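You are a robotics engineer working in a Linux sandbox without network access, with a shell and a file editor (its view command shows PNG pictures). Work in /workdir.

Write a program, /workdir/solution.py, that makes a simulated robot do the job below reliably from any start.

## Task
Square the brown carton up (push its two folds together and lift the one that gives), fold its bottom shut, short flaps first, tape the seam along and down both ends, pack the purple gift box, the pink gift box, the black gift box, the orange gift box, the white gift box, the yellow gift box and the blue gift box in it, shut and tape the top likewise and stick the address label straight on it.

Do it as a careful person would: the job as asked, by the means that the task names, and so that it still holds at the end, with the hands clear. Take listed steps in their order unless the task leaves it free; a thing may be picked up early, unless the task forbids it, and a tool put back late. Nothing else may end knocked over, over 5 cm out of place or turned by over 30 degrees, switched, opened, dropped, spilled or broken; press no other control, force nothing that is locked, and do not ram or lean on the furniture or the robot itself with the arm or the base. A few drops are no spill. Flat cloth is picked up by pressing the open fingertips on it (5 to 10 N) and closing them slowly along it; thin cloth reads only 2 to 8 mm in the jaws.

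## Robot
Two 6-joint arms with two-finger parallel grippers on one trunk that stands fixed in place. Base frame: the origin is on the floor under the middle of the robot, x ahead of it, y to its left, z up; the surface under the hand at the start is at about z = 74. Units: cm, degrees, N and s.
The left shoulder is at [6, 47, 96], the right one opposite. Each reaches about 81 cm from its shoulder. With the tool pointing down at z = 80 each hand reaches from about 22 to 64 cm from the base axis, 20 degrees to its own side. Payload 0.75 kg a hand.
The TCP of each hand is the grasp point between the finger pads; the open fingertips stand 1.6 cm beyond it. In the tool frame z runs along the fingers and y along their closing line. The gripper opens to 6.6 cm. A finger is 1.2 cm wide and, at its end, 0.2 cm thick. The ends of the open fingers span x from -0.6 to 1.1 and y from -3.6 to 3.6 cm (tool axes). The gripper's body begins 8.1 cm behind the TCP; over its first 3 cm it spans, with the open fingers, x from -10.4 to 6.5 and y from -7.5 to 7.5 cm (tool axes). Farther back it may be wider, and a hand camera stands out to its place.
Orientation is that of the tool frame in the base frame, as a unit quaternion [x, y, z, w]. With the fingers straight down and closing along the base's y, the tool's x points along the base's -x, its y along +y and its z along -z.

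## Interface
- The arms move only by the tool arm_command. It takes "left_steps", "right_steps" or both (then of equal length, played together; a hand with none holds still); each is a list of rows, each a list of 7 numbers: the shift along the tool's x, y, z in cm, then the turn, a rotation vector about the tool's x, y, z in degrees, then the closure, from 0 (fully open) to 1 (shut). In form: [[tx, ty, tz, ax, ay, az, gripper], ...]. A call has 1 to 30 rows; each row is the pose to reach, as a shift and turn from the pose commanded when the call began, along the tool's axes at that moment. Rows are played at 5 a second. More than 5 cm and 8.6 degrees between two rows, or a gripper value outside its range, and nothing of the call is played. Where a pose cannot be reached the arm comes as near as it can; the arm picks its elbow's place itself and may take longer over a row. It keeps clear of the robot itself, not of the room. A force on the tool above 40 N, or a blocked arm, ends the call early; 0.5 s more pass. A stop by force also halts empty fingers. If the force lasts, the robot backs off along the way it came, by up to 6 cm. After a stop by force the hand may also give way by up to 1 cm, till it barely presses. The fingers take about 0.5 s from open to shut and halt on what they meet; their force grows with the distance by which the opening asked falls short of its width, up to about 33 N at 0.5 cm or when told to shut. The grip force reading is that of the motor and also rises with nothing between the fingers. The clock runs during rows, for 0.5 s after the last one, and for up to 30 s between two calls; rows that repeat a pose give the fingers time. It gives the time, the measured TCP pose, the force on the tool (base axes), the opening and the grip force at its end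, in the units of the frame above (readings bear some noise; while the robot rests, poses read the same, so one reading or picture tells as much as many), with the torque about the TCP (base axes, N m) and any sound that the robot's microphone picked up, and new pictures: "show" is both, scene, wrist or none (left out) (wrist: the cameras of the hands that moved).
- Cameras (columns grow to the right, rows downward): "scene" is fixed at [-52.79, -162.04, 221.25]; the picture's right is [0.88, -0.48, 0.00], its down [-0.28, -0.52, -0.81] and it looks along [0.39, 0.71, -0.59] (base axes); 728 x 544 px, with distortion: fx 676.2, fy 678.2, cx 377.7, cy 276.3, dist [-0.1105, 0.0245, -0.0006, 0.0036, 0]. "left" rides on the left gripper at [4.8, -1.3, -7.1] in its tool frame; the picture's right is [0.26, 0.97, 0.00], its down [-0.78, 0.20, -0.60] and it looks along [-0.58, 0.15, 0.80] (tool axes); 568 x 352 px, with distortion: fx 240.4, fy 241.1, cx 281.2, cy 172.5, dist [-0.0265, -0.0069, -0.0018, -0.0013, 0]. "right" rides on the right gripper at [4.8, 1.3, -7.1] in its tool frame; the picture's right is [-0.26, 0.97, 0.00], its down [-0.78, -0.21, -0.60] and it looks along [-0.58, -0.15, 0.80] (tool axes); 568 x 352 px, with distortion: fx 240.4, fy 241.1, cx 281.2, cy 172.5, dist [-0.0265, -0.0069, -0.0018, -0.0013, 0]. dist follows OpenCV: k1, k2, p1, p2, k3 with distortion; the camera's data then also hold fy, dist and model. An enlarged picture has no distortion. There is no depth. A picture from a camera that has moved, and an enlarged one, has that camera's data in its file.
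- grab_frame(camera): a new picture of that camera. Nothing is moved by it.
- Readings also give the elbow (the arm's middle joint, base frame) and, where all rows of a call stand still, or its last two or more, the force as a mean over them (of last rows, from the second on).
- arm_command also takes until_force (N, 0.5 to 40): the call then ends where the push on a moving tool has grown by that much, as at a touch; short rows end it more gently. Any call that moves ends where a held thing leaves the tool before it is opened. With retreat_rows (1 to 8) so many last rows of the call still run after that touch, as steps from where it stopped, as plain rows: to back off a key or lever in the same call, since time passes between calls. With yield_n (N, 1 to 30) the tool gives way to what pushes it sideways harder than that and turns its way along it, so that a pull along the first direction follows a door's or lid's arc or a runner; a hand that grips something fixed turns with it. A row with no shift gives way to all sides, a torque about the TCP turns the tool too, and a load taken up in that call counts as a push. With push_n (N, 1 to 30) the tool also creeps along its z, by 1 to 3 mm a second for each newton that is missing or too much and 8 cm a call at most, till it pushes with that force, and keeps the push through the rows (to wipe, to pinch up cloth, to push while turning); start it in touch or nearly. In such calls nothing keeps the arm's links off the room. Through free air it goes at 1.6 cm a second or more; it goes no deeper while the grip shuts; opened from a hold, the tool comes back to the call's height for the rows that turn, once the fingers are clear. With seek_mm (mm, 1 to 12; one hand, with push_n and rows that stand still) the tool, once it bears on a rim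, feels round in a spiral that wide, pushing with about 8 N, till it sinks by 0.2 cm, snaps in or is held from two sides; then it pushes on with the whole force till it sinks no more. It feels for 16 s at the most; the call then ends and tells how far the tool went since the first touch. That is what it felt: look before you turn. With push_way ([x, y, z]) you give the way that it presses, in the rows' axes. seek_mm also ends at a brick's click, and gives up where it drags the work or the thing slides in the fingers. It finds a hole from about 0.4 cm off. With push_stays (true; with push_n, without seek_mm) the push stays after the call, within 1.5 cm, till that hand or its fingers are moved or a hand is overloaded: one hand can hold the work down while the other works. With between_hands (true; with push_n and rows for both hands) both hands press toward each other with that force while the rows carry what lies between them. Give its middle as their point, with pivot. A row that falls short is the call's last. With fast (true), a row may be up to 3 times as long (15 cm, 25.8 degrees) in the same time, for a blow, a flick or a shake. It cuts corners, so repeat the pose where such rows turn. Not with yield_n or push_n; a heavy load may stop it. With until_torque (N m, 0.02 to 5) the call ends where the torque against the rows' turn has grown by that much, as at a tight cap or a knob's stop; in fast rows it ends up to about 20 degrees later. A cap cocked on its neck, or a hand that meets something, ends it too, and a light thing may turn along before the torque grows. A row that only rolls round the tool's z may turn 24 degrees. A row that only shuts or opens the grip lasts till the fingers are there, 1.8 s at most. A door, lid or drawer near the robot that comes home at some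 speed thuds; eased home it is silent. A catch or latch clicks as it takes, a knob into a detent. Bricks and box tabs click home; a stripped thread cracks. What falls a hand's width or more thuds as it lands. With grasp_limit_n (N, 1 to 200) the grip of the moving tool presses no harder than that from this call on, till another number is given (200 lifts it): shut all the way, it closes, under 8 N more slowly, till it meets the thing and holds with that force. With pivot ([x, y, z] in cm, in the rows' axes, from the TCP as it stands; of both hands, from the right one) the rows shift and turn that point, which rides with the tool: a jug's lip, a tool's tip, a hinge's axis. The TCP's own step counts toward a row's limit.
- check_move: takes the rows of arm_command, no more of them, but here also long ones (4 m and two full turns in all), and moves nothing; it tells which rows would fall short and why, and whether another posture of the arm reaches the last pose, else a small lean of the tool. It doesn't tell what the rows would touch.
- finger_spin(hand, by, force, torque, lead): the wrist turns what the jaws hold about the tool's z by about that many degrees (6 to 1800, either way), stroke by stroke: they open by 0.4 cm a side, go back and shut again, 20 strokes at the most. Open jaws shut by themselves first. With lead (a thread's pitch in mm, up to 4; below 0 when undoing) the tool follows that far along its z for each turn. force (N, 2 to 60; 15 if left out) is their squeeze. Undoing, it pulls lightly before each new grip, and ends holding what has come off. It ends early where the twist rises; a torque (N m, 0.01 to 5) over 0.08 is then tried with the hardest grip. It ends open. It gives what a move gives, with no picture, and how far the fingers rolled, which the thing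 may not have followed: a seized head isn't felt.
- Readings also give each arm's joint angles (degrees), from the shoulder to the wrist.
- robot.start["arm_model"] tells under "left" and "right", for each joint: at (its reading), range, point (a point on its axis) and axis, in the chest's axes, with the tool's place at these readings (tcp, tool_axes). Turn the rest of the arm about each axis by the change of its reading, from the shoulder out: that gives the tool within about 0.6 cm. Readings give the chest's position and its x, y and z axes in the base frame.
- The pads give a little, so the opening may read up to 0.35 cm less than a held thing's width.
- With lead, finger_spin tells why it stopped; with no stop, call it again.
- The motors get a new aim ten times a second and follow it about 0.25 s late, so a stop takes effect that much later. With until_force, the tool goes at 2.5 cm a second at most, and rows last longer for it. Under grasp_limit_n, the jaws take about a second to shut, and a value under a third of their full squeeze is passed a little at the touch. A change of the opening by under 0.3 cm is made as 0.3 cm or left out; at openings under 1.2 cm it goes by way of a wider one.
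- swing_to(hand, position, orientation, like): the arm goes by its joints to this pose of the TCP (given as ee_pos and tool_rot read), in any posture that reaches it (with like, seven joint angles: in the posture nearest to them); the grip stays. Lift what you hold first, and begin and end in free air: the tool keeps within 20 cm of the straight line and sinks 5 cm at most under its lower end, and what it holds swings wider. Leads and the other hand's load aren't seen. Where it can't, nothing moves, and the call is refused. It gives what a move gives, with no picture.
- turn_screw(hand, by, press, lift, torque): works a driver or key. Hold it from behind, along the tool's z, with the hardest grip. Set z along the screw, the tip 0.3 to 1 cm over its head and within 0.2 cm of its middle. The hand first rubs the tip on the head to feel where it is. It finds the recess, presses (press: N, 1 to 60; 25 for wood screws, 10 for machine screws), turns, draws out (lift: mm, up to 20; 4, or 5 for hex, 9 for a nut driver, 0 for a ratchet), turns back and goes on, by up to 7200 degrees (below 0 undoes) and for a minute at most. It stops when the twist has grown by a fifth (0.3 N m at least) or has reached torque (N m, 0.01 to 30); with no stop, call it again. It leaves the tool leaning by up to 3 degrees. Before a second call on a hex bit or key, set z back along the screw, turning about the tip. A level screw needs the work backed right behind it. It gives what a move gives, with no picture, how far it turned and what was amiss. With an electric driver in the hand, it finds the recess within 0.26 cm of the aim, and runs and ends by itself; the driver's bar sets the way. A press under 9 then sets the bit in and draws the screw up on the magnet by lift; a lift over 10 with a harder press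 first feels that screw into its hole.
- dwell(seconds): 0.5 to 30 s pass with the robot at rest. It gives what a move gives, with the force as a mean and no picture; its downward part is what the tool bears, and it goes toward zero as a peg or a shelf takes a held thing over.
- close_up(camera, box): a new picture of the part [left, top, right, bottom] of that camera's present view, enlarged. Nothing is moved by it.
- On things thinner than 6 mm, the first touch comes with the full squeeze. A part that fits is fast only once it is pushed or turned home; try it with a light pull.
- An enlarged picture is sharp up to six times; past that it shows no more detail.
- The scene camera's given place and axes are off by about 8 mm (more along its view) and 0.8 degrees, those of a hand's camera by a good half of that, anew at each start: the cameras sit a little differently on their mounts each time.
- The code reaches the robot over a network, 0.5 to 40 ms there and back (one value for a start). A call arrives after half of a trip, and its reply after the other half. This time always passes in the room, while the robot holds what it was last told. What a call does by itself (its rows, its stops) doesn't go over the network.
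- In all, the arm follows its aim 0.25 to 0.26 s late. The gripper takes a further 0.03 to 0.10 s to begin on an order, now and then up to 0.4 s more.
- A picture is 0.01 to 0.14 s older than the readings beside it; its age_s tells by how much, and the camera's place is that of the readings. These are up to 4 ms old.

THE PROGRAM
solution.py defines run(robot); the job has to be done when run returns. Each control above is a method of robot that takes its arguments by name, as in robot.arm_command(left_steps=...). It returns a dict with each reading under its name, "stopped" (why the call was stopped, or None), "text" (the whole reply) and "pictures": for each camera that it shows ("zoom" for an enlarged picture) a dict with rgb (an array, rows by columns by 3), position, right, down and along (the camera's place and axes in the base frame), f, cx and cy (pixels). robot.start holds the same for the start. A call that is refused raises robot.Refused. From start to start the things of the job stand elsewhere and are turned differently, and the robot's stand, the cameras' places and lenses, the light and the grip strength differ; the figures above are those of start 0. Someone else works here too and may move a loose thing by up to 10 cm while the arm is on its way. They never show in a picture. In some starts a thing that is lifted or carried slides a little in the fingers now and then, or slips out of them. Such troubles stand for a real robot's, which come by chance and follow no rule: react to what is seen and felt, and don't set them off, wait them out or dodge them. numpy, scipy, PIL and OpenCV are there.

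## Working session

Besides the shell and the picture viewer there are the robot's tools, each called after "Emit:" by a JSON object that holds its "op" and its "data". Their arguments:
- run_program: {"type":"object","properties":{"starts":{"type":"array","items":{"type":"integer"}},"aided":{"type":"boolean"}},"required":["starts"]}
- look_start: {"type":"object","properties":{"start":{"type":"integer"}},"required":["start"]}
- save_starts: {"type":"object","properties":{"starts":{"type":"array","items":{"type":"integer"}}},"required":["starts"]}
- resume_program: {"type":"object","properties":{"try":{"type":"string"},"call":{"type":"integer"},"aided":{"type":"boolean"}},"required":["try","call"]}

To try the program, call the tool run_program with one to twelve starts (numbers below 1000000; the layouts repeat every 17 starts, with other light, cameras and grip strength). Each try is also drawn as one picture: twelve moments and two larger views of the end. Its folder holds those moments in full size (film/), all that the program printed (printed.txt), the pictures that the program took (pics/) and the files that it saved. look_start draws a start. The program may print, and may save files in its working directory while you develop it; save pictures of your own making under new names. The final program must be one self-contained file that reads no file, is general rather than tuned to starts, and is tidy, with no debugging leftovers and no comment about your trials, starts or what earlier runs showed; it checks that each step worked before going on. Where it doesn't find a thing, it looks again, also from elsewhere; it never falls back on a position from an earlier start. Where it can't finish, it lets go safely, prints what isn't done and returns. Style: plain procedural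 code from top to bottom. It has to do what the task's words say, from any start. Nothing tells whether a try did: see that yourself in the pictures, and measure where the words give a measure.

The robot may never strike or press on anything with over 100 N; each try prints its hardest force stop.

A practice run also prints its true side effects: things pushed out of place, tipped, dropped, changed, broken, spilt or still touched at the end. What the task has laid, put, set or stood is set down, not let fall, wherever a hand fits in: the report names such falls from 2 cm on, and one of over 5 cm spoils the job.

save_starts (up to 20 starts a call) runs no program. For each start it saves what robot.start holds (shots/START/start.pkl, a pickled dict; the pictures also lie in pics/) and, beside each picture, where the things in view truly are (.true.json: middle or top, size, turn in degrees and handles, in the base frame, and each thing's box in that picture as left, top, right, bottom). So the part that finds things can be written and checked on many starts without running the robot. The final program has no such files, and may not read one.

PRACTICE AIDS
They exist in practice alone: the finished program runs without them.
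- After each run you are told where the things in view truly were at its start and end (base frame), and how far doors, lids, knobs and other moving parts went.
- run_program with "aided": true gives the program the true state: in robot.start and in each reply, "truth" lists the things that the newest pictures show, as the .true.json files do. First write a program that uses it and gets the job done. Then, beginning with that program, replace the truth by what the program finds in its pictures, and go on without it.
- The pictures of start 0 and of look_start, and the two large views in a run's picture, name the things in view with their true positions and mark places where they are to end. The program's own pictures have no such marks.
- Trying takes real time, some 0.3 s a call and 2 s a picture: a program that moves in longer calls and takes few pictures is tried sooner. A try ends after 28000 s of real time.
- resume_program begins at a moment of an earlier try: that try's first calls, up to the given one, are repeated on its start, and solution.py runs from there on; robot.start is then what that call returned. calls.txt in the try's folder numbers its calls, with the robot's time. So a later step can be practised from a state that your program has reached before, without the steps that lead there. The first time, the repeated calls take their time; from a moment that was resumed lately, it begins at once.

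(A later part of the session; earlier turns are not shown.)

View /workdir/w/m0.png

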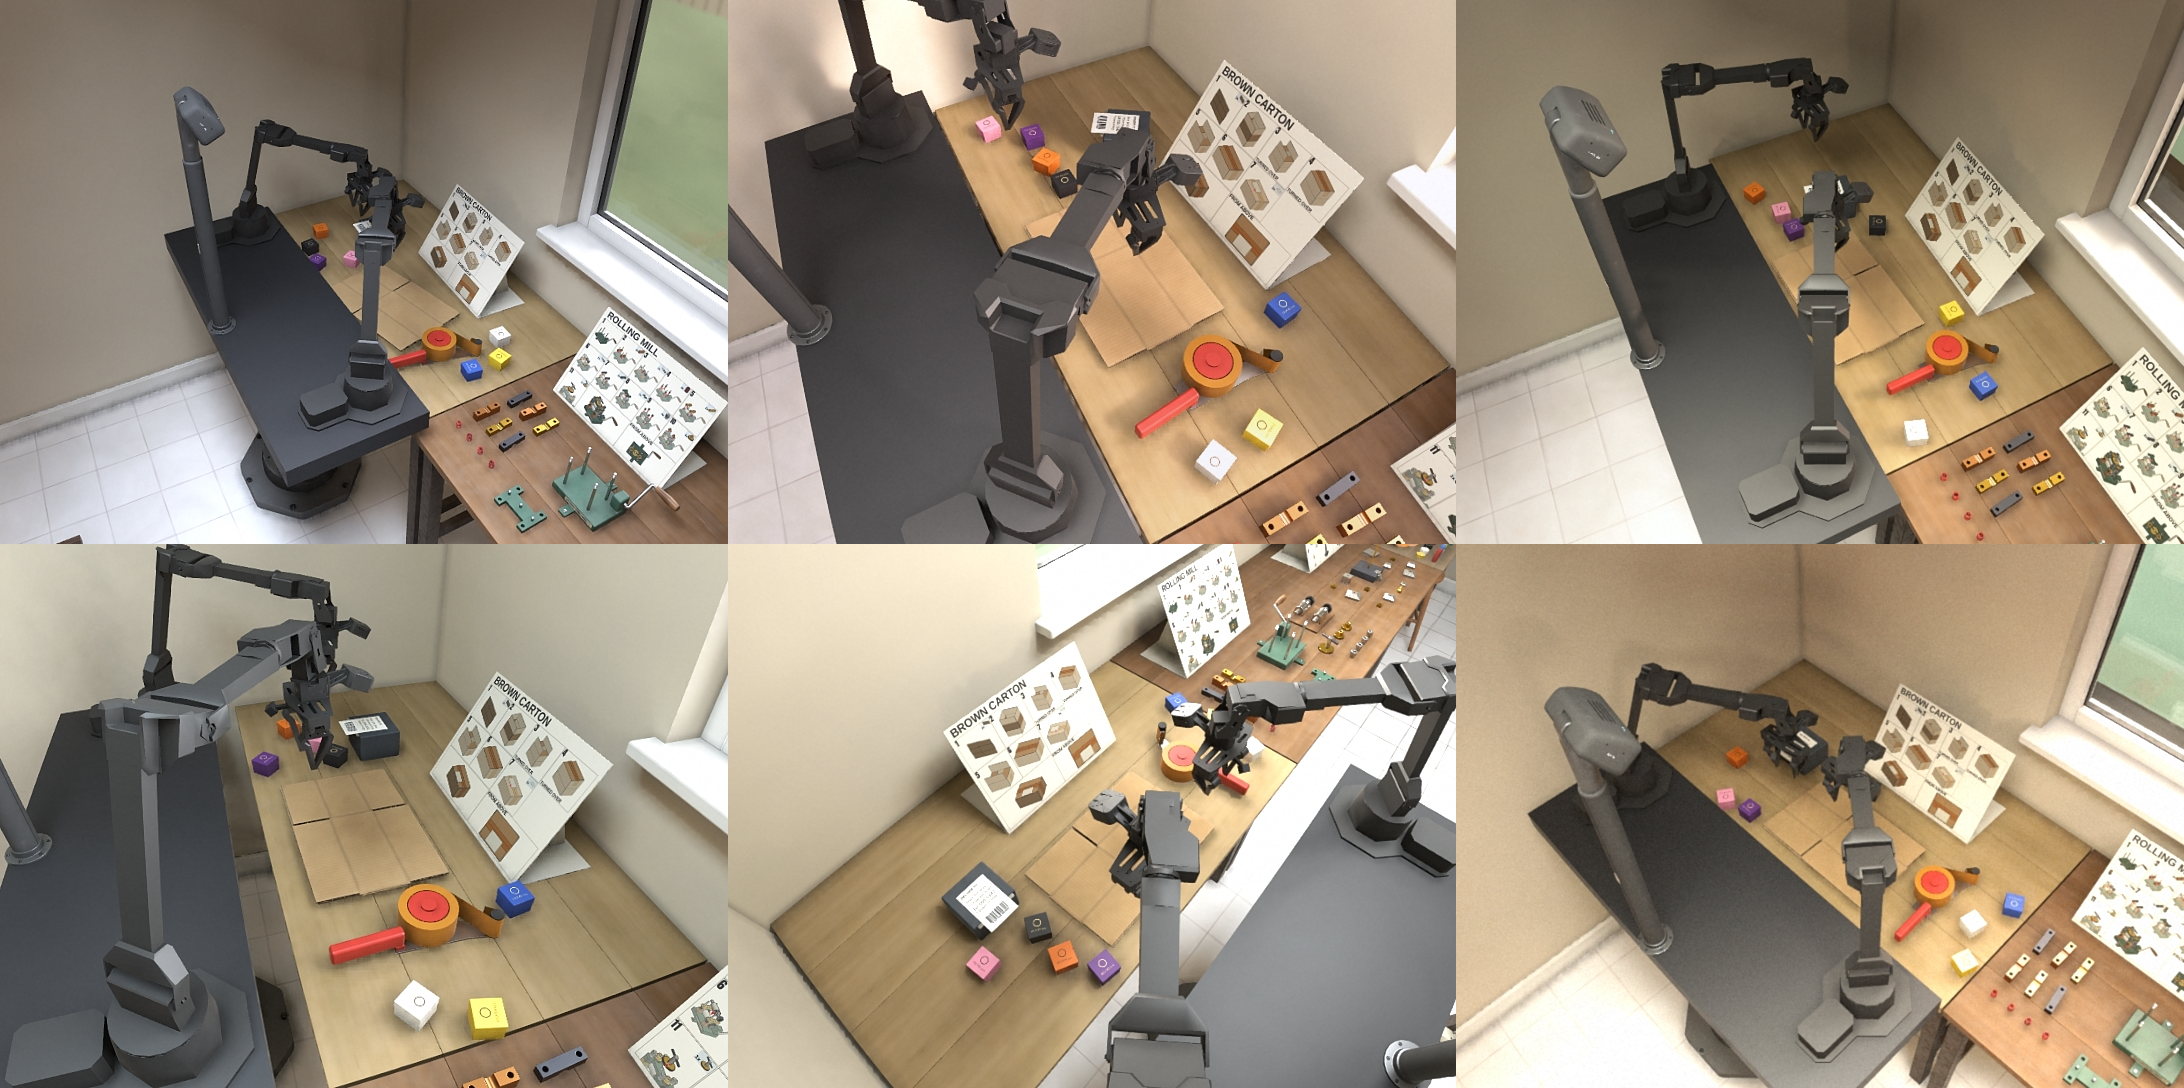

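View /workdir/w/m1.png

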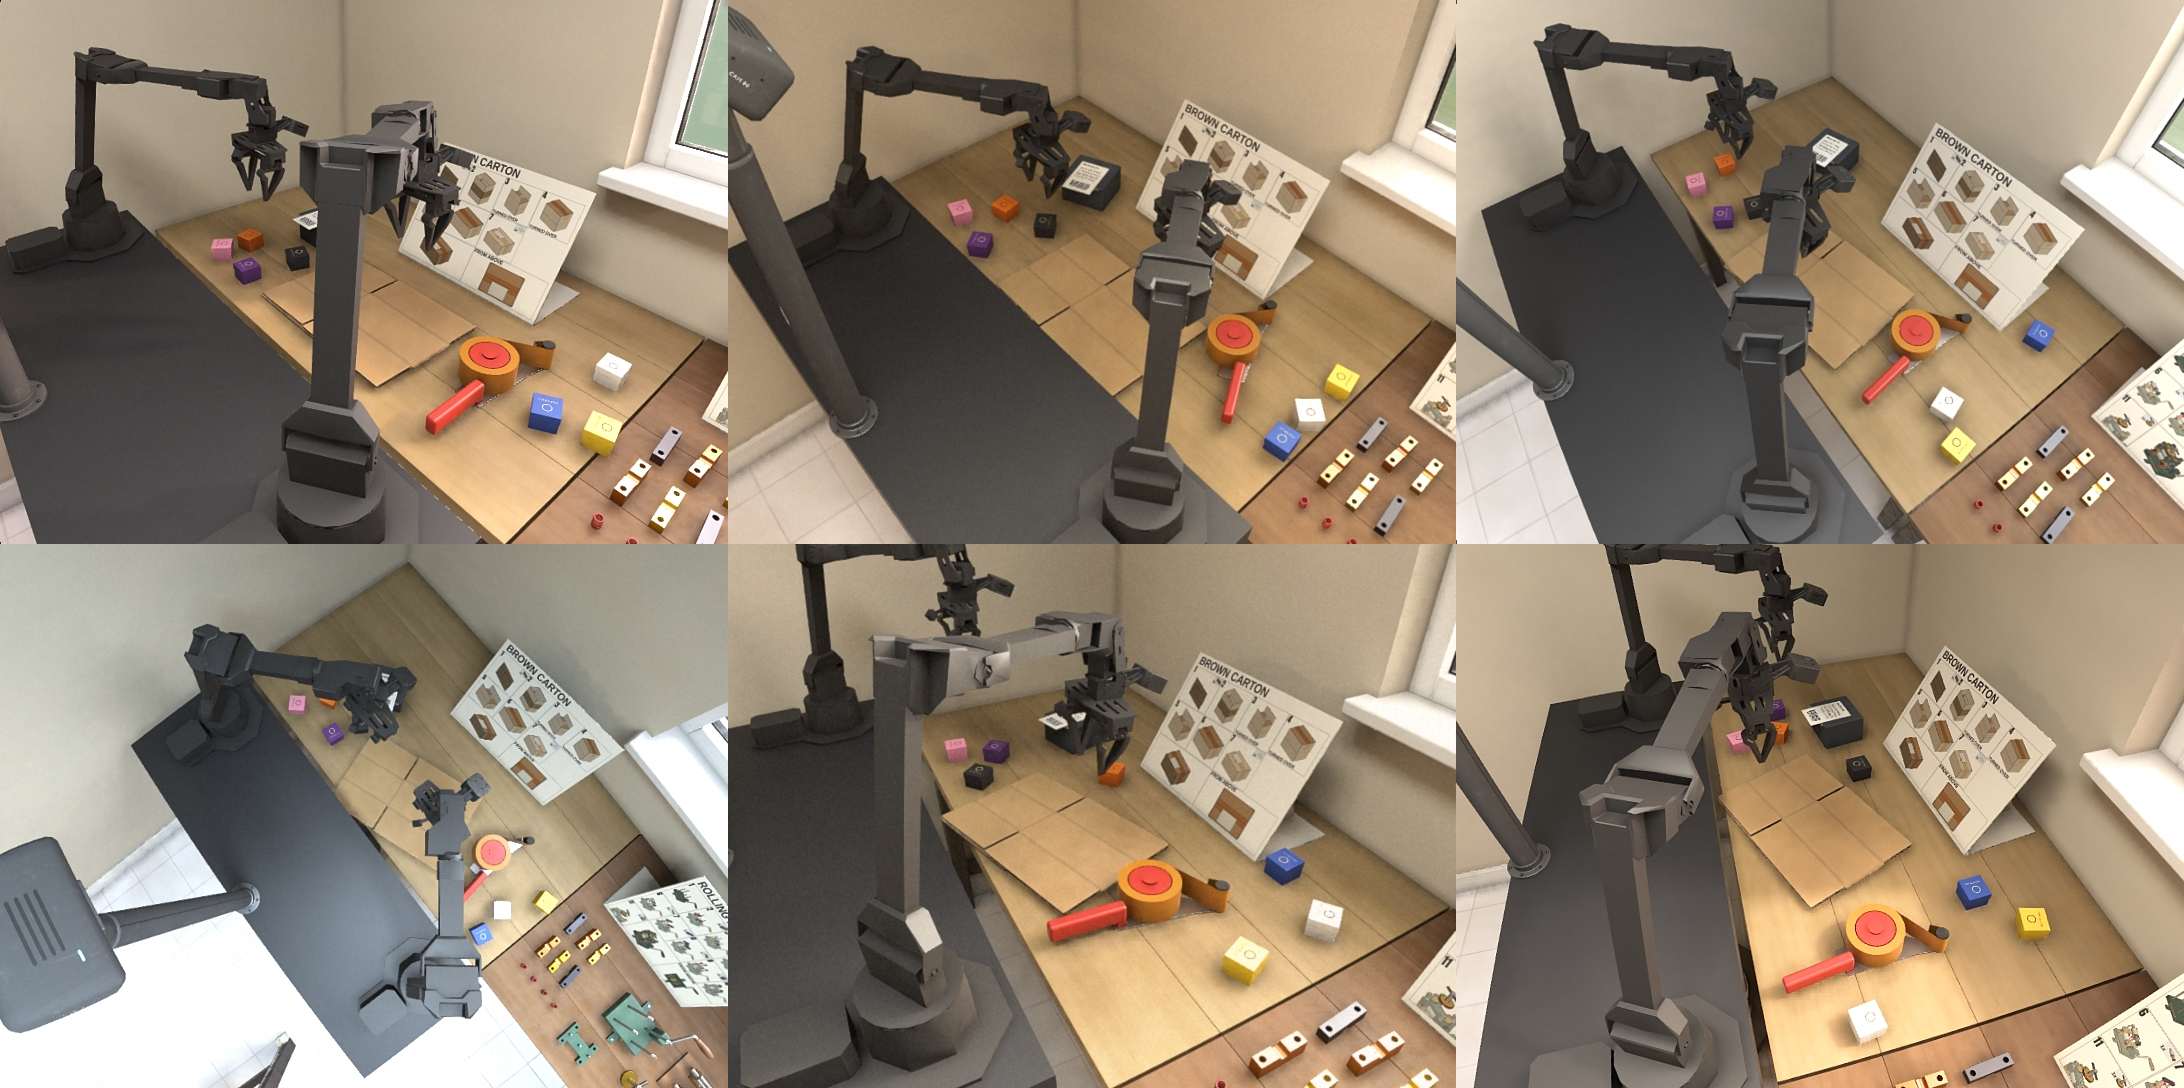

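View /workdir/w/m2.png

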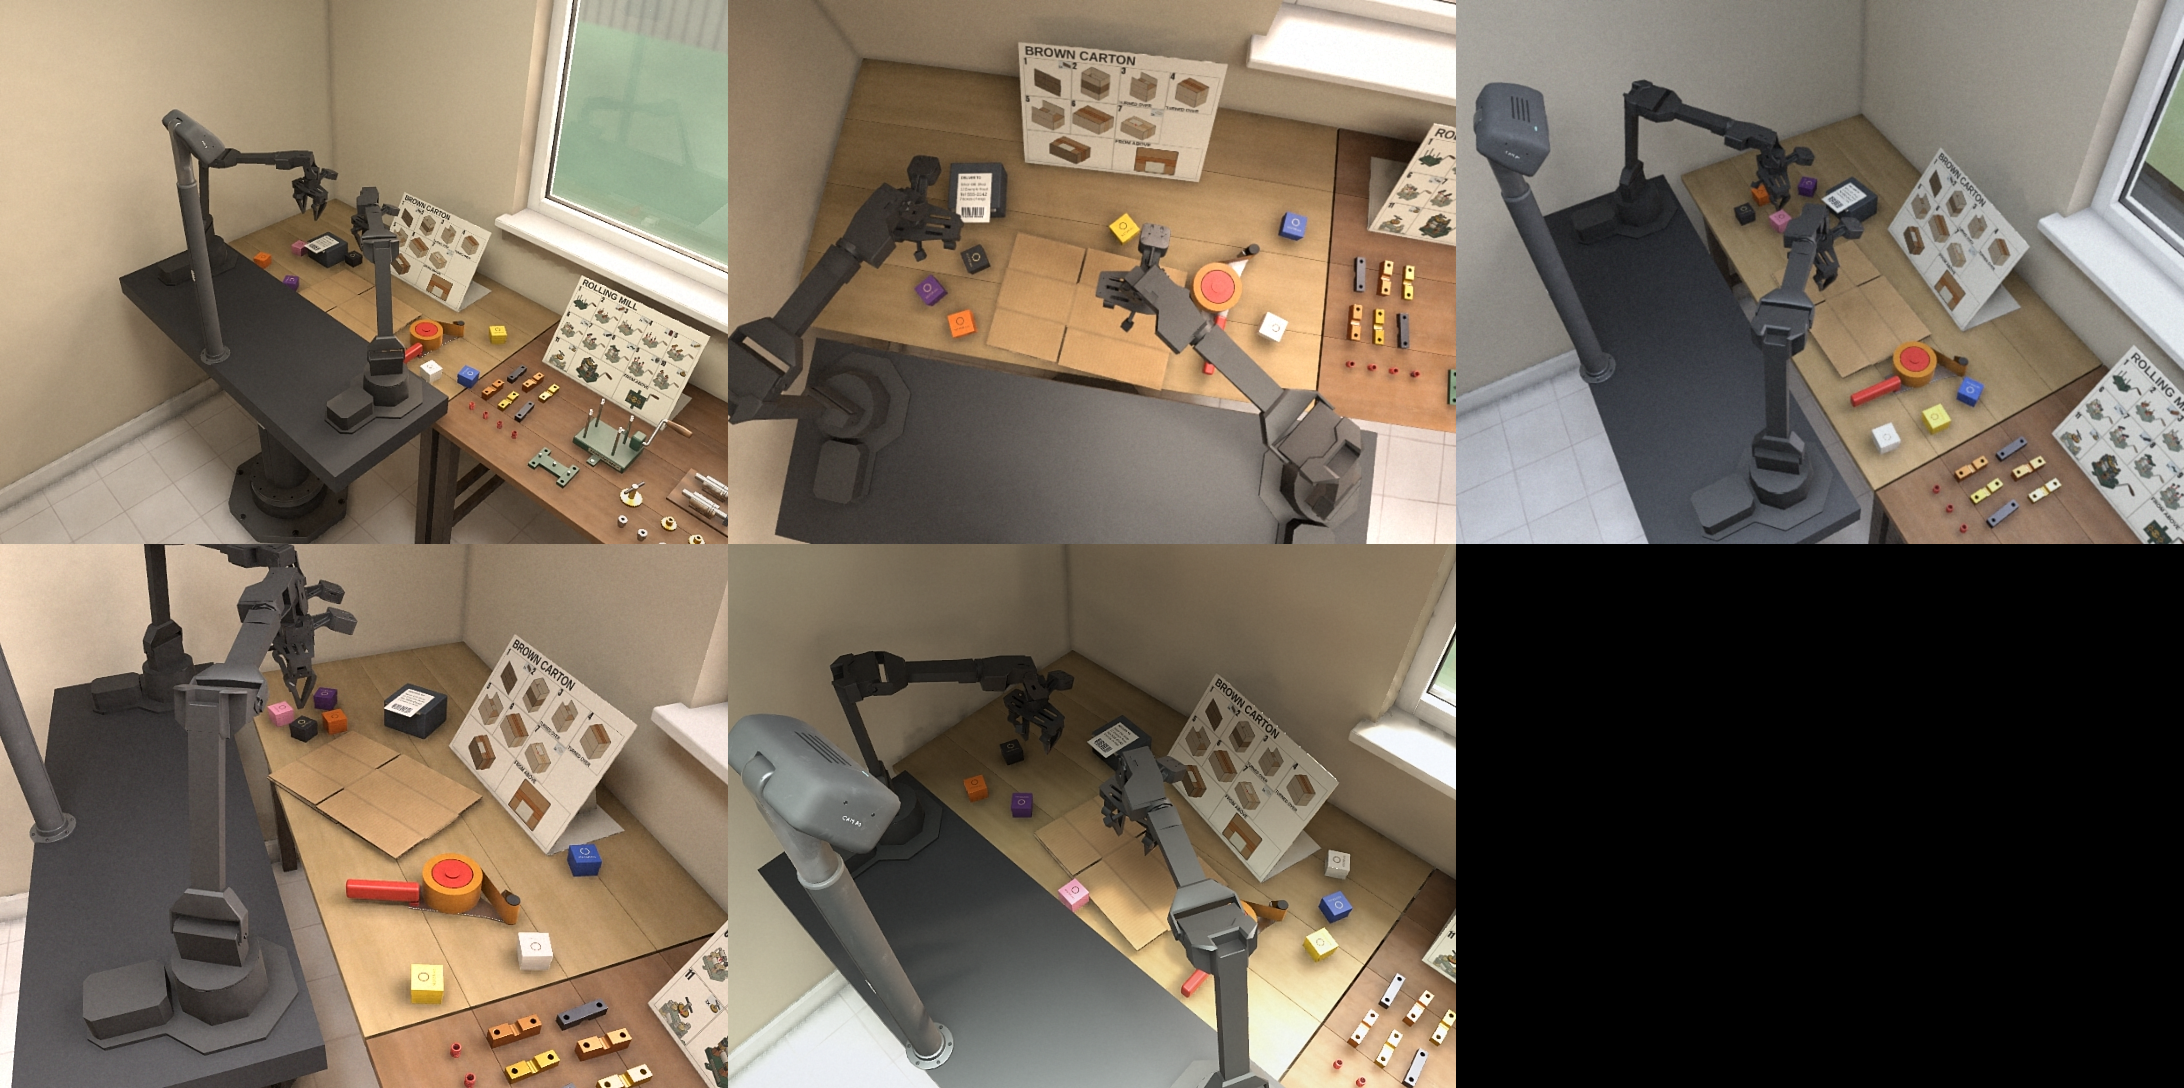

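```bash
cd /workdir && cat > solution.py <<'E'
import numpy as np
from PIL import Image
def run(robot):
    print(robot.start.get('truth'))
    print([m for m in dir(robot) if not m.startswith('_')])
    def cu(name,box,cam='scene'):
        r=robot.close_up(camera=cam,box=box)
        print(r['text'])
        Image.fromarray(r['pictures']['zoom']['rgb']).save(name+'.png')
    cu('sheet',[280,30,510,190])
    cu('sheet_a',[285,50,400,140])
    cu('sheet_b',[390,50,505,140])
    cu('sheet_c',[285,110,400,190])
    cu('sheet_d',[390,110,505,190])
    cu('gun',[420,230,600,380])
    cu('feeder',[200,150,300,230])
E
```

```text
(no output)
```

Emit:
{"op": "run_program", "data": {"starts": [13], "aided": true}}

```text
start 13: the program ran to its end; ended at 2 s after 7 calls; force stops 0; side effects: none; picture: runs/002_start13/film.png
truly, at the start (base frame, cm): brown carton middle [35.3, 12.4, 74.2], turned -95.0 degrees; purple gift box middle [32.6, 39.8, 75.9], turned -39.0 degrees; brown carton inside top [30.8, 12.8, 82.8], turned -95.0 degrees; pink gift box middle [49.6, 48.6, 75.9], turned 112.0 degrees; black gift box middle [41.4, 31.1, 75.9], turned -146.0 degrees; orange gift box middle [26.4, 31.0, 75.9], turned -63.0 degrees; white gift box middle [37.0, -37.5, 75.9], turned 162.0 degrees; yellow gift box middle [53.9, -1.4, 75.9], turned -42.0 degrees; blue gift box middle [61.2, -40.1, 75.9], turned -97.0 degrees; address label middle [54.3, 33.0, 81.5], turned -81.0 degrees; brown carton back wall middle [33.9, -4.5, 75.2], turned to 178.0 degrees (shut 90.0, open 0.0); brown carton back top flap middle [43.3, -5.3, 75.2], turned to 0.0 degrees (shut 90.0, open 0.0); brown carton back bottom flap middle [24.6, -3.7, 75.2], turned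 to 0.0 degrees (shut 90.0, open 0.0); label feeder middle [56.8, 33.4, 77.7], turned -81.0 degrees; brown carton left wall middle [35.6, 15.9, 74.9], turned to 2.0 degrees (shut 90.0, open 0.0); red tape gun middle [39.9, -24.3, 76.9], turned -6.0 degrees
truly, at the end (base frame, cm): brown carton middle [35.3, 12.4, 74.2], turned -95.0 degrees; purple gift box middle [32.6, 39.8, 75.9], turned -39.0 degrees; brown carton inside top [30.8, 12.8, 82.8], turned -95.0 degrees; pink gift box middle [49.6, 48.6, 75.9], turned 112.0 degrees; black gift box middle [41.4, 31.1, 75.9], turned -146.0 degrees; orange gift box middle [26.4, 31.0, 75.9], turned -63.0 degrees; white gift box middle [37.0, -37.5, 75.9], turned 162.0 degrees; yellow gift box middle [53.9, -1.4, 75.9], turned -42.0 degrees; blue gift box middle [61.2, -40.1, 75.9], turned -97.0 degrees; address label middle [54.3, 33.0, 81.5], turned -81.0 degrees; brown carton back wall middle [33.9, -4.5, 75.2], turned to 178.0 degrees (shut 90.0, open 0.0); brown carton back top flap middle [43.3, -5.3, 75.2], turned to 0.0 degrees (shut 90.0, open 0.0); brown carton back bottom flap middle [24.6, -3.7, 75.2], turned to 0.0 degrees (shut 90.0, open 0.0); label feeder middle [56.8, 33.4, 77.7], turned -81.0 degrees; brown carton left wall middle [35.6, 15.9, 74.9], turned to 2.0 degrees (shut 90.0, open 0.0); red tape gun middle [39.9, -24.3, 76.9], turned -6.0 degrees
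truly, parts that move: brown carton back wall turns from 90 (shut) to 0 (open) degrees: 178 at the start, 178 to 178 on the way, 178 at the end; brown carton back top flap turns from 90 (shut) to 0 (open) degrees: 0 at the start, 0 to 0 on the way, 0 at the end; brown carton back bottom flap turns from 90 (shut) to 0 (open) degrees: 0 at the start, 0 to 0 on the way, 0 at the end; brown carton left wall turns from 90 (shut) to 0 (open) degrees: 2 at the start, 2 to 2 on the way, 2 at the end
 77.8]}, {'name': 'brown carton inside', 'top': [30.8, 12.8, 82.8], 'size': [22.8, 15.8], 'yaw': -95.0}, {'name': 'pink gift box', 'centre': [49.6, 48.6, 75.9], 'size': [5.0, 5.0, 3.8], 'yaw': 112.0, 'tilt': 0, 'foot_top_z': [74.0, 77.8]}, {'name': 'black gift box', 'centre': [41.4, 31.1, 75.9], 'size': [5.0, 5.0, 3.8], 'yaw': -146.0, 'tilt': 0, 'foot_top_z': [74.0, 77.8]}, {'name': 'orange gift box', 'centre': [26.4, 31.0, 75.9], 'size': [5.0, 5.0, 3.8], 'yaw': -63.0, 'tilt': 0, 'foot_top_z': [74.0, 77.8]}, {'name': 'white gift box', 'centre': [37.0, -37.5, 75.9], 'size': [5.0, 5.0, 3.8], 'yaw': 162.0, 'tilt': 0, 'foot_top_z': [74.0, 77.8]}, {'name': 'yellow gift box', 'centre': [53.9, -1.4, 75.9], 'size': [5.0, 5.0, 3.8], 'yaw': -42.0, 'tilt': 0, 'foot_top_z': [74.0, 77.8]}, {'name': 'blue gift box', 'centre': [61.2, -40.1, 75.9], 'size': [5.0, 5.0, 3.8], 'yaw': -97.0, 'tilt': 0, 'foot_top_z': [74.0, 77.8]}, {'name': 'address label', 'centre': [54.3, 33.0, 81.5], 'size': [7.6, 11.4, 0.0], 'yaw': -81.0, 'tilt': 0, 'foot_top_z': [81.4, 81.6]}, {'name': 'brown carton back wall', 'centre': [33.9, -4.5, 75.2], 'moves': 'turns', 'axis': [-1.0, 0.08, 0.0], 'pivot': [32.9, -16.5, 75.0], 'now': 178.0, 'shut_open': [90.0, 0.0]}, {'name': 'brown carton back top flap', 'centre': [43.3, -5.3,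 75.2], 'handles': [[46.7, -5.5, 75.2]], 'moves': 'turns', 'axis': [0.08, 1.0, 0.0], 'pivot': [39.0, -4.9, 75.2], 'now': 0.0, 'shut_open': [90.0, 0.0]}, {'name': 'brown carton back bottom flap', 'centre': [24.6, -3.7, 75.2], 'handles': [[20.8, -7.3, 75.2]], 'moves': 'turns', 'axis': [-0.08, -1.0, 0.0], 'pivot': [28.9, -4.1, 75.2], 'now': 0.0, 'shut_open': [90.0, 0.0]}, {'name': 'label feeder', 'centre': [56.8, 33.4, 77.7], 'size': [12.0, 11.8, 7.5], 'yaw': -81.0, 'tilt': 0, 'foot_top_z': [74.0, 81.5]}, {'name': 'brown carton left wall', 'centre': [35.6, 15.9, 74.9], 'moves': 'turns', 'axis': [-1.0, 0.08, 0.0], 'pivot': [34.9, 7.5, 75.0], 'now': 2.0, 'shut_open': [90.0, 0.0]}, {'name': 'red tape gun', 'centre': [39.9, -24.3, 76.9], 'size': [30.7, 12.5, 5.8], 'yaw': -6.0, 'tilt': 0, 'foot_top_z': [74.0, 79.8], 'handles': [[30.4, -25.0, 76.9]]}]
['Refused', 'start']
3.07 times; it has an f, cx and cy of its own
5.75 times; it has an f, cx and cy of its own
5.75 times; it has an f, cx and cy of its own
6.23 times; it has an f, cx and cy of its own
6.24 times; it has an f, cx and cy of its own
3.56 times; it has an f, cx and cy of its own
6.59 times; it has an f, cx and cy of its own
```

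```bash
cd /workdir && find runs | head -50; cat runs/002_start13/calls.txt
```

```text
runs
runs/002_start13
runs/002_start13/film
runs/002_start13/film/01_0s.png
runs/002_start13/film/03_0s.png
runs/002_start13/film/07_2s.png
runs/002_start13/film/06_2s.png
runs/002_start13/film/09_2s.png
runs/002_start13/film/02_0s.png
runs/002_start13/film/00_0s.png
runs/002_start13/film/04_0s.png
runs/002_start13/film/05_0s.png
runs/002_start13/film/10_2s.png
runs/002_start13/film/11_2s.png
runs/002_start13/film/08_2s.png
runs/002_start13/sheet_c.png
runs/002_start13/sheet_a.png
runs/002_start13/calls.txt
runs/002_start13/solution.py
runs/002_start13/sheet_b.png
runs/002_start13/sheet.png
runs/002_start13/printed.txt
runs/002_start13/feeder.png
runs/002_start13/sheet_d.png
runs/002_start13/pics
runs/002_start13/pics/007_zoom.json
runs/002_start13/pics/004_zoom.png
runs/002_start13/pics/000_scene.png
runs/002_start13/pics/003_zoom.json
runs/002_start13/pics/005_zoom.png
runs/002_start13/pics/000_left.json
runs/002_start13/pics/000_left.png
runs/002_start13/pics/002_zoom.json
runs/002_start13/pics/000_scene.json
runs/002_start13/pics/007_zoom.png
runs/002_start13/pics/000_right.png
runs/002_start13/pics/001_zoom.png
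runs/002_start13/pics/001_zoom.json
runs/002_start13/pics/006_zoom.json
runs/002_start13/pics/006_zoom.png
runs/002_start13/pics/004_zoom.json
runs/002_start13/pics/003_zoom.png
runs/002_start13/pics/002_zoom.png
runs/002_start13/pics/005_zoom.json
runs/002_start13/pics/000_right.json
runs/002_start13/film.png
runs/002_start13/gun.png
1 0.1 s close_up
2 0.3 s close_up
3 0.6 s close_up
4 1.0 s close_up
5 1.3 s close_up
6 1.6 s close_up
7 1.9 s close_up
```

View /workdir/runs/002_start13/sheet.png

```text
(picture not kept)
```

View /workdir/runs/002_start13/gun.png

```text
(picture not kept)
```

View /workdir/runs/002_start13/film.png

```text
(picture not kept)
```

```bash
cd /workdir && python3 -c "
from PIL import Image
ims=[Image.open(f'runs/002_start13/{s}.png') for s in ['sheet_a','sheet_b','sheet_c','sheet_d']]
print([i.size for i in ims])
M=Image.new('RGB',(728*2,544*2))
for j,i in enumerate(ims): M.paste(i,((j%2)*728,(j//2)*544))
M.save(f'w/m.png')
"
```

```text
[(728, 543), (728, 543), (728, 543), (728, 543)]
```

View /workdir/w/m.png

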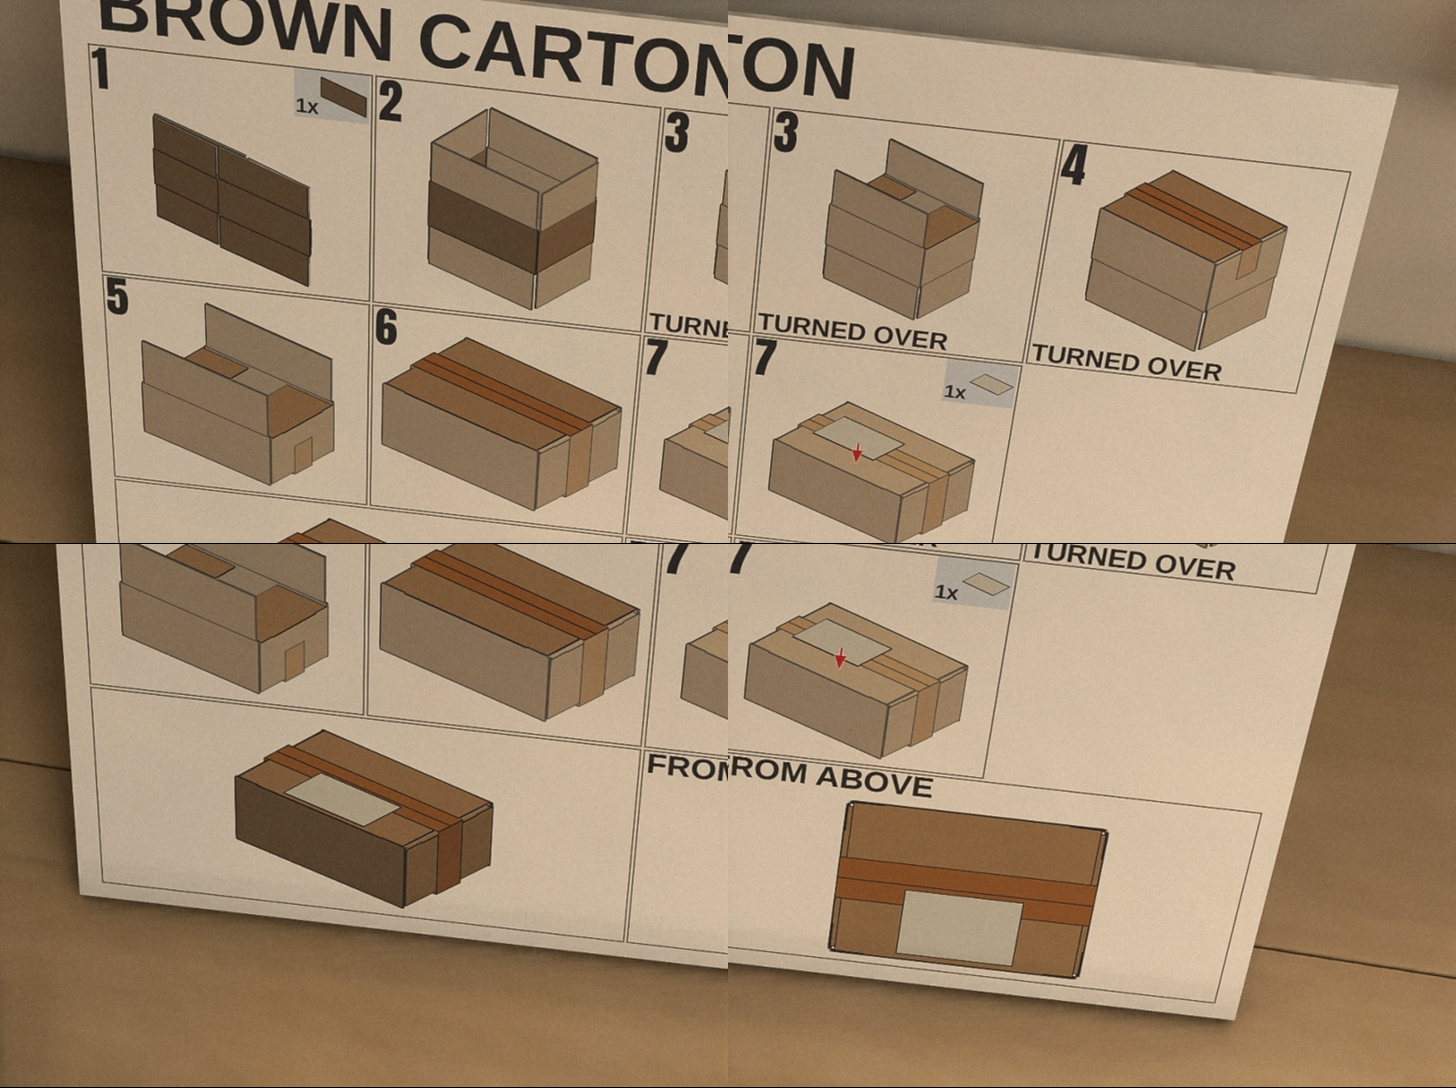

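View /workdir/runs/002_start13/feeder.png

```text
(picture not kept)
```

```bash
cd /workdir && mkdir -p src && cat > src/base.py <<'E'
import numpy as np
import cv2
from scipy.spatial.transform import Rotation

HANDS = ("left", "right")
UP = np.array([0.0, 0.0, 1.0])
TABLE = 74.0
UPPER_ARM, FOREARM, HAND_LENGTH, ELBOW_OFFSET = 30.6, 30.0, 20.0, 11.27
JOINT_LOW = np.array([-175.0, -104.0, 2.0, -175.0, -105.0, -175.0])
JOINT_HIGH = np.array([175.0, 70.0, 178.0, 175.0, 126.0, 175.0])
SHOULDER = {"left": np.array([6.0, 47.0, 96.0]), "right": np.array([6.0, -47.0, 96.0])}
SIDE = {"left": 1.0, "right": -1.0}


def vec(*values):
    return np.array(values, float)


def unit(v):
    v = np.asarray(v, float)
    return v / np.linalg.norm(v)


def turn(axis, degrees):
    return Rotation.from_rotvec(unit(axis) * np.radians(degrees)).as_matrix()


def pose(position, axes=None):
    T = np.eye(4)
    T[:3, 3] = position
    if axes is not None:
        T[:3, :3] = axes
    return T


def inv(T):
    return pose(-T[:3, :3].T @ T[:3, 3], T[:3, :3].T)


def apply(T, points):
    return np.asarray(points, float) @ T[:3, :3].T + T[:3, 3]


def rotvec(R):
    return np.degrees(Rotation.from_matrix(R).as_rotvec())


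def from_rotvec(v):
    return Rotation.from_rotvec(np.radians(v)).as_matrix()


def tool_axes(along, closing):
    """Tool frame with the fingers along `along`, closing as near to `closing` as can be."""
    z = unit(along)
    y = unit(np.asarray(closing, float) - z * np.dot(closing, z))
    return np.column_stack([np.cross(y, z), y, z])


def heading(degrees):
    return vec(np.cos(np.radians(degrees)), np.sin(np.radians(degrees)), 0.0)


def wrap(degrees, period=360.0):
    return (degrees + period / 2) % period - period / 2


def blend(A, B, t):
    return pose(A[:3, 3] + t * (B[:3, 3] - A[:3, 3]),
                A[:3, :3] @ from_rotvec(t * rotvec(A[:3, :3].T @ B[:3, :3])))


def rot_y(d):
    c, s = np.cos(np.radians(d)), np.sin(np.radians(d))
    return np.array([[c, 0, s], [0, 1, 0], [-s, 0, c]])


def rot_z(d):
    c, s = np.cos(np.radians(d)), np.sin(np.radians(d))
    return np.array([[c, -s, 0], [s, c, 0], [0, 0, 1]])


def arm_frames(hand, q):
    """Elbow, wrist and tool pose for the six joint angles."""
    s = SIDE[hand]
    waist = rot_z(-s * q[0])
    elbow = SHOULDER[hand] + waist @ rot_y(q[1] + ELBOW_OFFSET) @ UP * UPPER_ARM
    fore = waist @ rot_y(q[1] + q[2])
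    wrist = elbow + fore @ UP * FOREARM
    axes = fore @ rot_z(-s * q[3]) @ rot_y(q[4]) @ rot_z(-s * q[5])
    return elbow, wrist, pose(wrist + axes[:, 2] * HAND_LENGTH, axes)


def arm_postures(hand, T):
    """Both wrist postures (elbow up) that give this tool pose, each with its margin to the joint limits."""
    s = SIDE[hand]
    w = T[:3, 3] - T[:3, 2] * HAND_LENGTH - SHOULDER[hand]
    reach = np.linalg.norm(w)
    cosine = (reach ** 2 - UPPER_ARM ** 2 - FOREARM ** 2) / (2 * UPPER_ARM * FOREARM)
    if abs(cosine) > 1:
        return []
    bend = np.arccos(cosine)
    upper = np.degrees(np.arctan2(np.hypot(w[0], w[1]), w[2])
                       - np.arctan2(FOREARM * np.sin(bend), UPPER_ARM + FOREARM * cosine))
    q = [-s * np.degrees(np.arctan2(w[1], w[0])), upper - ELBOW_OFFSET, np.degrees(bend) + ELBOW_OFFSET]
    M = (rot_z(-s * q[0]) @ rot_y(q[1] + q[2])).T @ T[:3, :3]
    pitch = np.degrees(np.arccos(np.clip(M[2, 2], -1, 1)))
    first, last = np.degrees(np.arctan2(M[1, 2], M[0, 2])), np.degrees(np.arctan2(M[2, 1], -M[2, 0]))
    out = []
    for a, b, c in ((first, pitch, last), (wrap(first + 180), -pitch, wrap(last + 180))):
        full = np.array(q + [-s * a, b, -s * c])
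        margin = min((full - JOINT_LOW).min(), (JOINT_HIGH - full).min(), np.degrees(bend) - 10)
        out.append((full, margin))
    return out
E
cat > w/t1.py <<'E'
import sys,pickle; sys.path.insert(0,'src')
from base import *
np.set_printoptions(precision=2,suppress=True)
for s in range(4):
    st=pickle.load(open(f'shots/{s}/start.pkl','rb'))
    for h in HANDS:
        q=np.delete(st['arm_model'][h]['at'],2)
        e,w,T=arm_frames(h,q)
        print(h,T[:3,3]-st[h+'_ee_pos'],rotvec(T[:3,:3].T@Rotation.from_quat(st[h+'_tool_rot']).as_matrix()), arm_postures(h,T)[0][0]-q)
# check signs of the axes
for h in HANDS:
    q=np.delete(st['arm_model'][h]['at'],2); ax=np.delete(st['arm_model'][h]['axis'],2,0)
    T=arm_frames(h,q)[2]
    for j in range(6):
        d=q.copy(); d[j]+=1
        print(h,j,rotvec(arm_frames(h,d)[2][:3,:3]@T[:3,:3].T),ax[j])
E
python3 w/t1.py
```

```text
left [ 0.01 -0.01 -0.03] [ 0.05 -0.03 -0.08] [-0.  0.  0.  0.  0. -0.]
right [ 0.01  0.02 -0.02] [ 0.03 -0.05 -0.  ] [ 0. -0.  0. -0. -0.  0.]
left [ 0.01 -0.02 -0.01] [ 0.02  0.05 -0.04] [-0.  0.  0.  0. -0.  0.]
right [ 0.02  0.02 -0.04] [ 0.01 -0.07  0.  ] [-0. -0.  0.  0. -0. -0.]
left [ 0.02 -0.    0.  ] [ 0.   -0.1  -0.01] [ 0. -0.  0.  0.  0.  0.]
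right [ 0.    0.02 -0.04] [-0.03 -0.01  0.01] [ 0. -0.  0.  0. -0. -0.]
left [ 0.02 -0.   -0.03] [-0.02 -0.07  0.02] [-0.  0.  0. -0. -0. -0.]
right [ 0.02  0.03 -0.05] [-0.05  0.05  0.09] [ 0. -0. -0.  0.  0.  0.]
left 0 [-0.  0. -1.] [ 0.  0. -1.]
left 1 [0.48 0.88 0.  ] [0.48 0.88 0.  ]
left 2 [0.48 0.88 0.  ] [0.48 0.88 0.  ]
left 3 [-0.86  0.47  0.17] [-0.86  0.47  0.17]
left 4 [ 0.48  0.88 -0.  ] [ 0.48  0.88 -0.  ]
left 5 [ 0.01 -0.01  1.  ] [ 0.01 -0.01  1.  ]
right 0 [-0. -0.  1.] [0. 0. 1.]
right 1 [-0.79  0.61 -0.  ] [-0.79  0.61  0.  ]
right 2 [-0.79  0.61 -0.  ] [-0.79  0.61  0.  ]
right 3 [ 0.61  0.79 -0.02] [ 0.61  0.79 -0.02]
right 4 [-0.79  0.61  0.  ] [-0.79  0.61  0.  ]
right 5 [-0.01 -0.01 -1.  ] [-0.01 -0.01 -1.  ]
```

```bash
cd /workdir && cat > src/motion0.py <<'E'

import pickle, os
from PIL import Image
np.set_printoptions(precision=2, suppress=True, linewidth=200)
S = {}

def read_pose(r, h):
    return pose(r[h + "_ee_pos"], Rotation.from_quat(r[h + "_tool_rot"]).as_matrix())

def begin(robot):
    S.update(robot=robot, last=robot.start, aim={h: read_pose(robot.start, h) for h in HANDS}, grip={h: 0.0 for h in HANDS}, n=0, log=[])

def at(h):
    return read_pose(S["last"], h)

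def note(r):
    S["n"] += 1
    if "left_ee_pos" in r: S["last"] = r
    S["log"].append({k: v for k, v in r.items() if k != "pictures"} | {"aim": {h: S["aim"][h].copy() for h in HANDS}})
    return r

def show(h, tag=""):
    r = S["last"]; T = at(h); A = S["aim"][h]
    print(S["n"], "t%.1f" % r["time_s"], tag, h, "pos", T[:3, 3], "off", T[:3, 3] - A[:3, 3], "rot", rotvec(T[:3, :3] @ A[:3, :3].T), "F", r[h + "_wrist_force"], "M", r[h + "_ft_torque"], "w", r[h + "_grip_width"], r[h + "_grasp_force"], "q", r[h + "_joint angles"], r["stopped"] or "")

def rows_for(h, poses, grips):
    I = inv(S["aim"][h])
    return [[float(v) for v in (*(I @ T)[:3, 3], *rotvec((I @ T)[:3, :3]), g)] for T, g in zip(poses, grips)]

def move(left=None, right=None, grip=None, cm=3.0, deg=7.0, hold=0, **kw):
    goals = {h: (g if isinstance(g, list) else [g]) for h, g in (("left", left), ("right", right)) if g is not None}
    tracks = {h: [] for h in goals}
    prev = {h: S["aim"][h] for h in goals}
    for k in range(max(len(g) for g in goals.values())):
        nxt = {h: g[min(k, len(g) - 1)] for h, g in goals.items()}
        n = max(int(np.ceil(max(np.linalg.norm(nxt[h][:3, 3] - prev[h][:3, 3]) / cm, np.linalg.norm(rotvec(prev[h][:3, :3].T @ nxt[h][:3, :3])) / deg, 1e-6))) for h in goals)
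        for h in goals:
            tracks[h] += [blend(prev[h], nxt[h], (i + 1) / n) for i in range(n)]
        prev = nxt
    for h in goals:
        tracks[h] += [tracks[h][-1]] * hold
        if grip is not None:
            S["grip"][h] = grip.get(h, S["grip"][h]) if isinstance(grip, dict) else grip
    total = len(next(iter(tracks.values())))
    for i in range(0, total, 30):
        args = {h + "_steps": rows_for(h, t[i:i + 30], [S["grip"][h]] * 30) for h, t in tracks.items()}
        r = S["robot"].arm_command(**args, **kw)
        for h, t in tracks.items():
            S["aim"][h] = t[i:i + 30][-1]
        note(r)
        if r["stopped"]:
            print("STOP", r["stopped"])
            for h in tracks: S["aim"][h] = at(h)
            break
    return r

def swing(h, T, like=None):
    kw = {} if like is None else {"like": [float(v) for v in np.insert(like, 2, 0.0)]}
    r = S["robot"].swing_to(hand=h, position=[float(v) for v in T[:3, 3]], orientation=[float(v) for v in Rotation.from_matrix(T[:3, :3]).as_quat()], **kw)
    S["aim"][h] = T
    return note(r)

def snap(cam, name=None, box=None):
    r = S["robot"].grab_frame(camera=cam) if box is None else S["robot"].close_up(camera=cam, box=[int(b) for b in box])
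    note(r)
    p = next(iter(r["pictures"].values()))
    if name:
        Image.fromarray(p["rgb"]).save(name + ".png")
        pickle.dump(p | {"truth": r.get("truth"), "tools": {h: at(h) for h in HANDS}, "q": {h: S["last"][h + "_joint angles"] for h in HANDS}}, open(name + ".pkl", "wb"))
    return p

def project(p, X):
    d = np.atleast_2d(X) - p["position"]
    z = d @ p["along"]
    x, y = d @ p["right"] / z, d @ p["down"] / z
    if "dist" in p:
        k1, k2, p1, p2, k3 = p["dist"]
        r2 = x * x + y * y
        g = 1 + r2 * (k1 + r2 * (k2 + r2 * k3))
        x, y = x * g + 2 * p1 * x * y + p2 * (r2 + 2 * x * x), y * g + p1 * (r2 + 2 * y * y) + 2 * p2 * x * y
    return np.column_stack([p["cx"] + p["f"] * x, p["cy"] + p.get("fy", p["f"]) * y])

def zoom(name, X, radius):
    p = S["robot"].start["pictures"]["scene"] if "scene" not in S else S["scene"]
    u, v = project(p, X)[0]
    r = radius * p["f"] / np.linalg.norm(X - p["position"])
    return snap("scene", name, [max(0, u - r * 1.33), max(0, v - r), min(727, u + r * 1.33), min(543, v + r)])

def truth(name, r=None):
    t = (r or S["robot"].start)["truth"]
    t = t["things"] if isinstance(t, dict) else t
    return next((x for x in t if x["name"] == name), None)

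def down(p, yaw=0.0):
    return pose(p, tool_axes(-UP, heading(yaw + 90)))
E
cat > mk.sh <<'E'
#!/bin/bash
# usage: mk.sh files...
cat "$@" > /workdir/solution.py && python3 -m py_compile /workdir/solution.py && wc -l /workdir/solution.py
E
chmod +x mk.sh
cat > w/e1.py <<'E'

def run(robot):
    begin(robot)
    print(os.getcwd())
    gun = truth("red tape gun"); print(gun)
    S["aim"] = {h: pose(at(h)[:3, 3], down(vec(0,0,0))[:3, :3]) for h in HANDS}
    r = move(left=down(vec(25, 50, 110), 0), right=down(vec(25, -55, 110), 0)); show("left"); show("right")
    print(r["text"])
    snap("scene", "clear")
    c = vec(*gun["centre"]); d = heading(gun["yaw"])
    zoom("gun_all", c, 14)
    zoom("gun_front", c + d * 11, 5)
    # hand camera views of the gun
    k = 0
    for pos, yaw, tilt in [(c + d * 9 + UP * 12, 0, 20), (c + d * 11 + UP * 10 + vec(0,-2,0), 60, 10), (c + d * 11 + UP * 10, -60, 10), (c + d * 2 + UP * 14, 0, 25), (c - d * 6 + UP * 14, 0, 25)]:
        T = down(pos, yaw); T[:3, :3] = T[:3, :3] @ turn([0, 1, 0], tilt)
        print(arm_postures("right", T))
        move(right=T); show("right")
        snap("right", "h%d" % k); k += 1
    r = swing("right", down(vec(30, -40, 100))); show("right"); print(r["text"])
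    r = note(robot.dwell(seconds=2)); show("right"); print(r["text"])
    print(robot.check_move(right_steps=[[0, 0, 5, 0, 0, 0, 0], [-60, 0, 5, 0, 0, 0, 0]])["text"])
E
./mk.sh src/base.py src/motion0.py w/e1.py
```

```text
230 /workdir/solution.py
```

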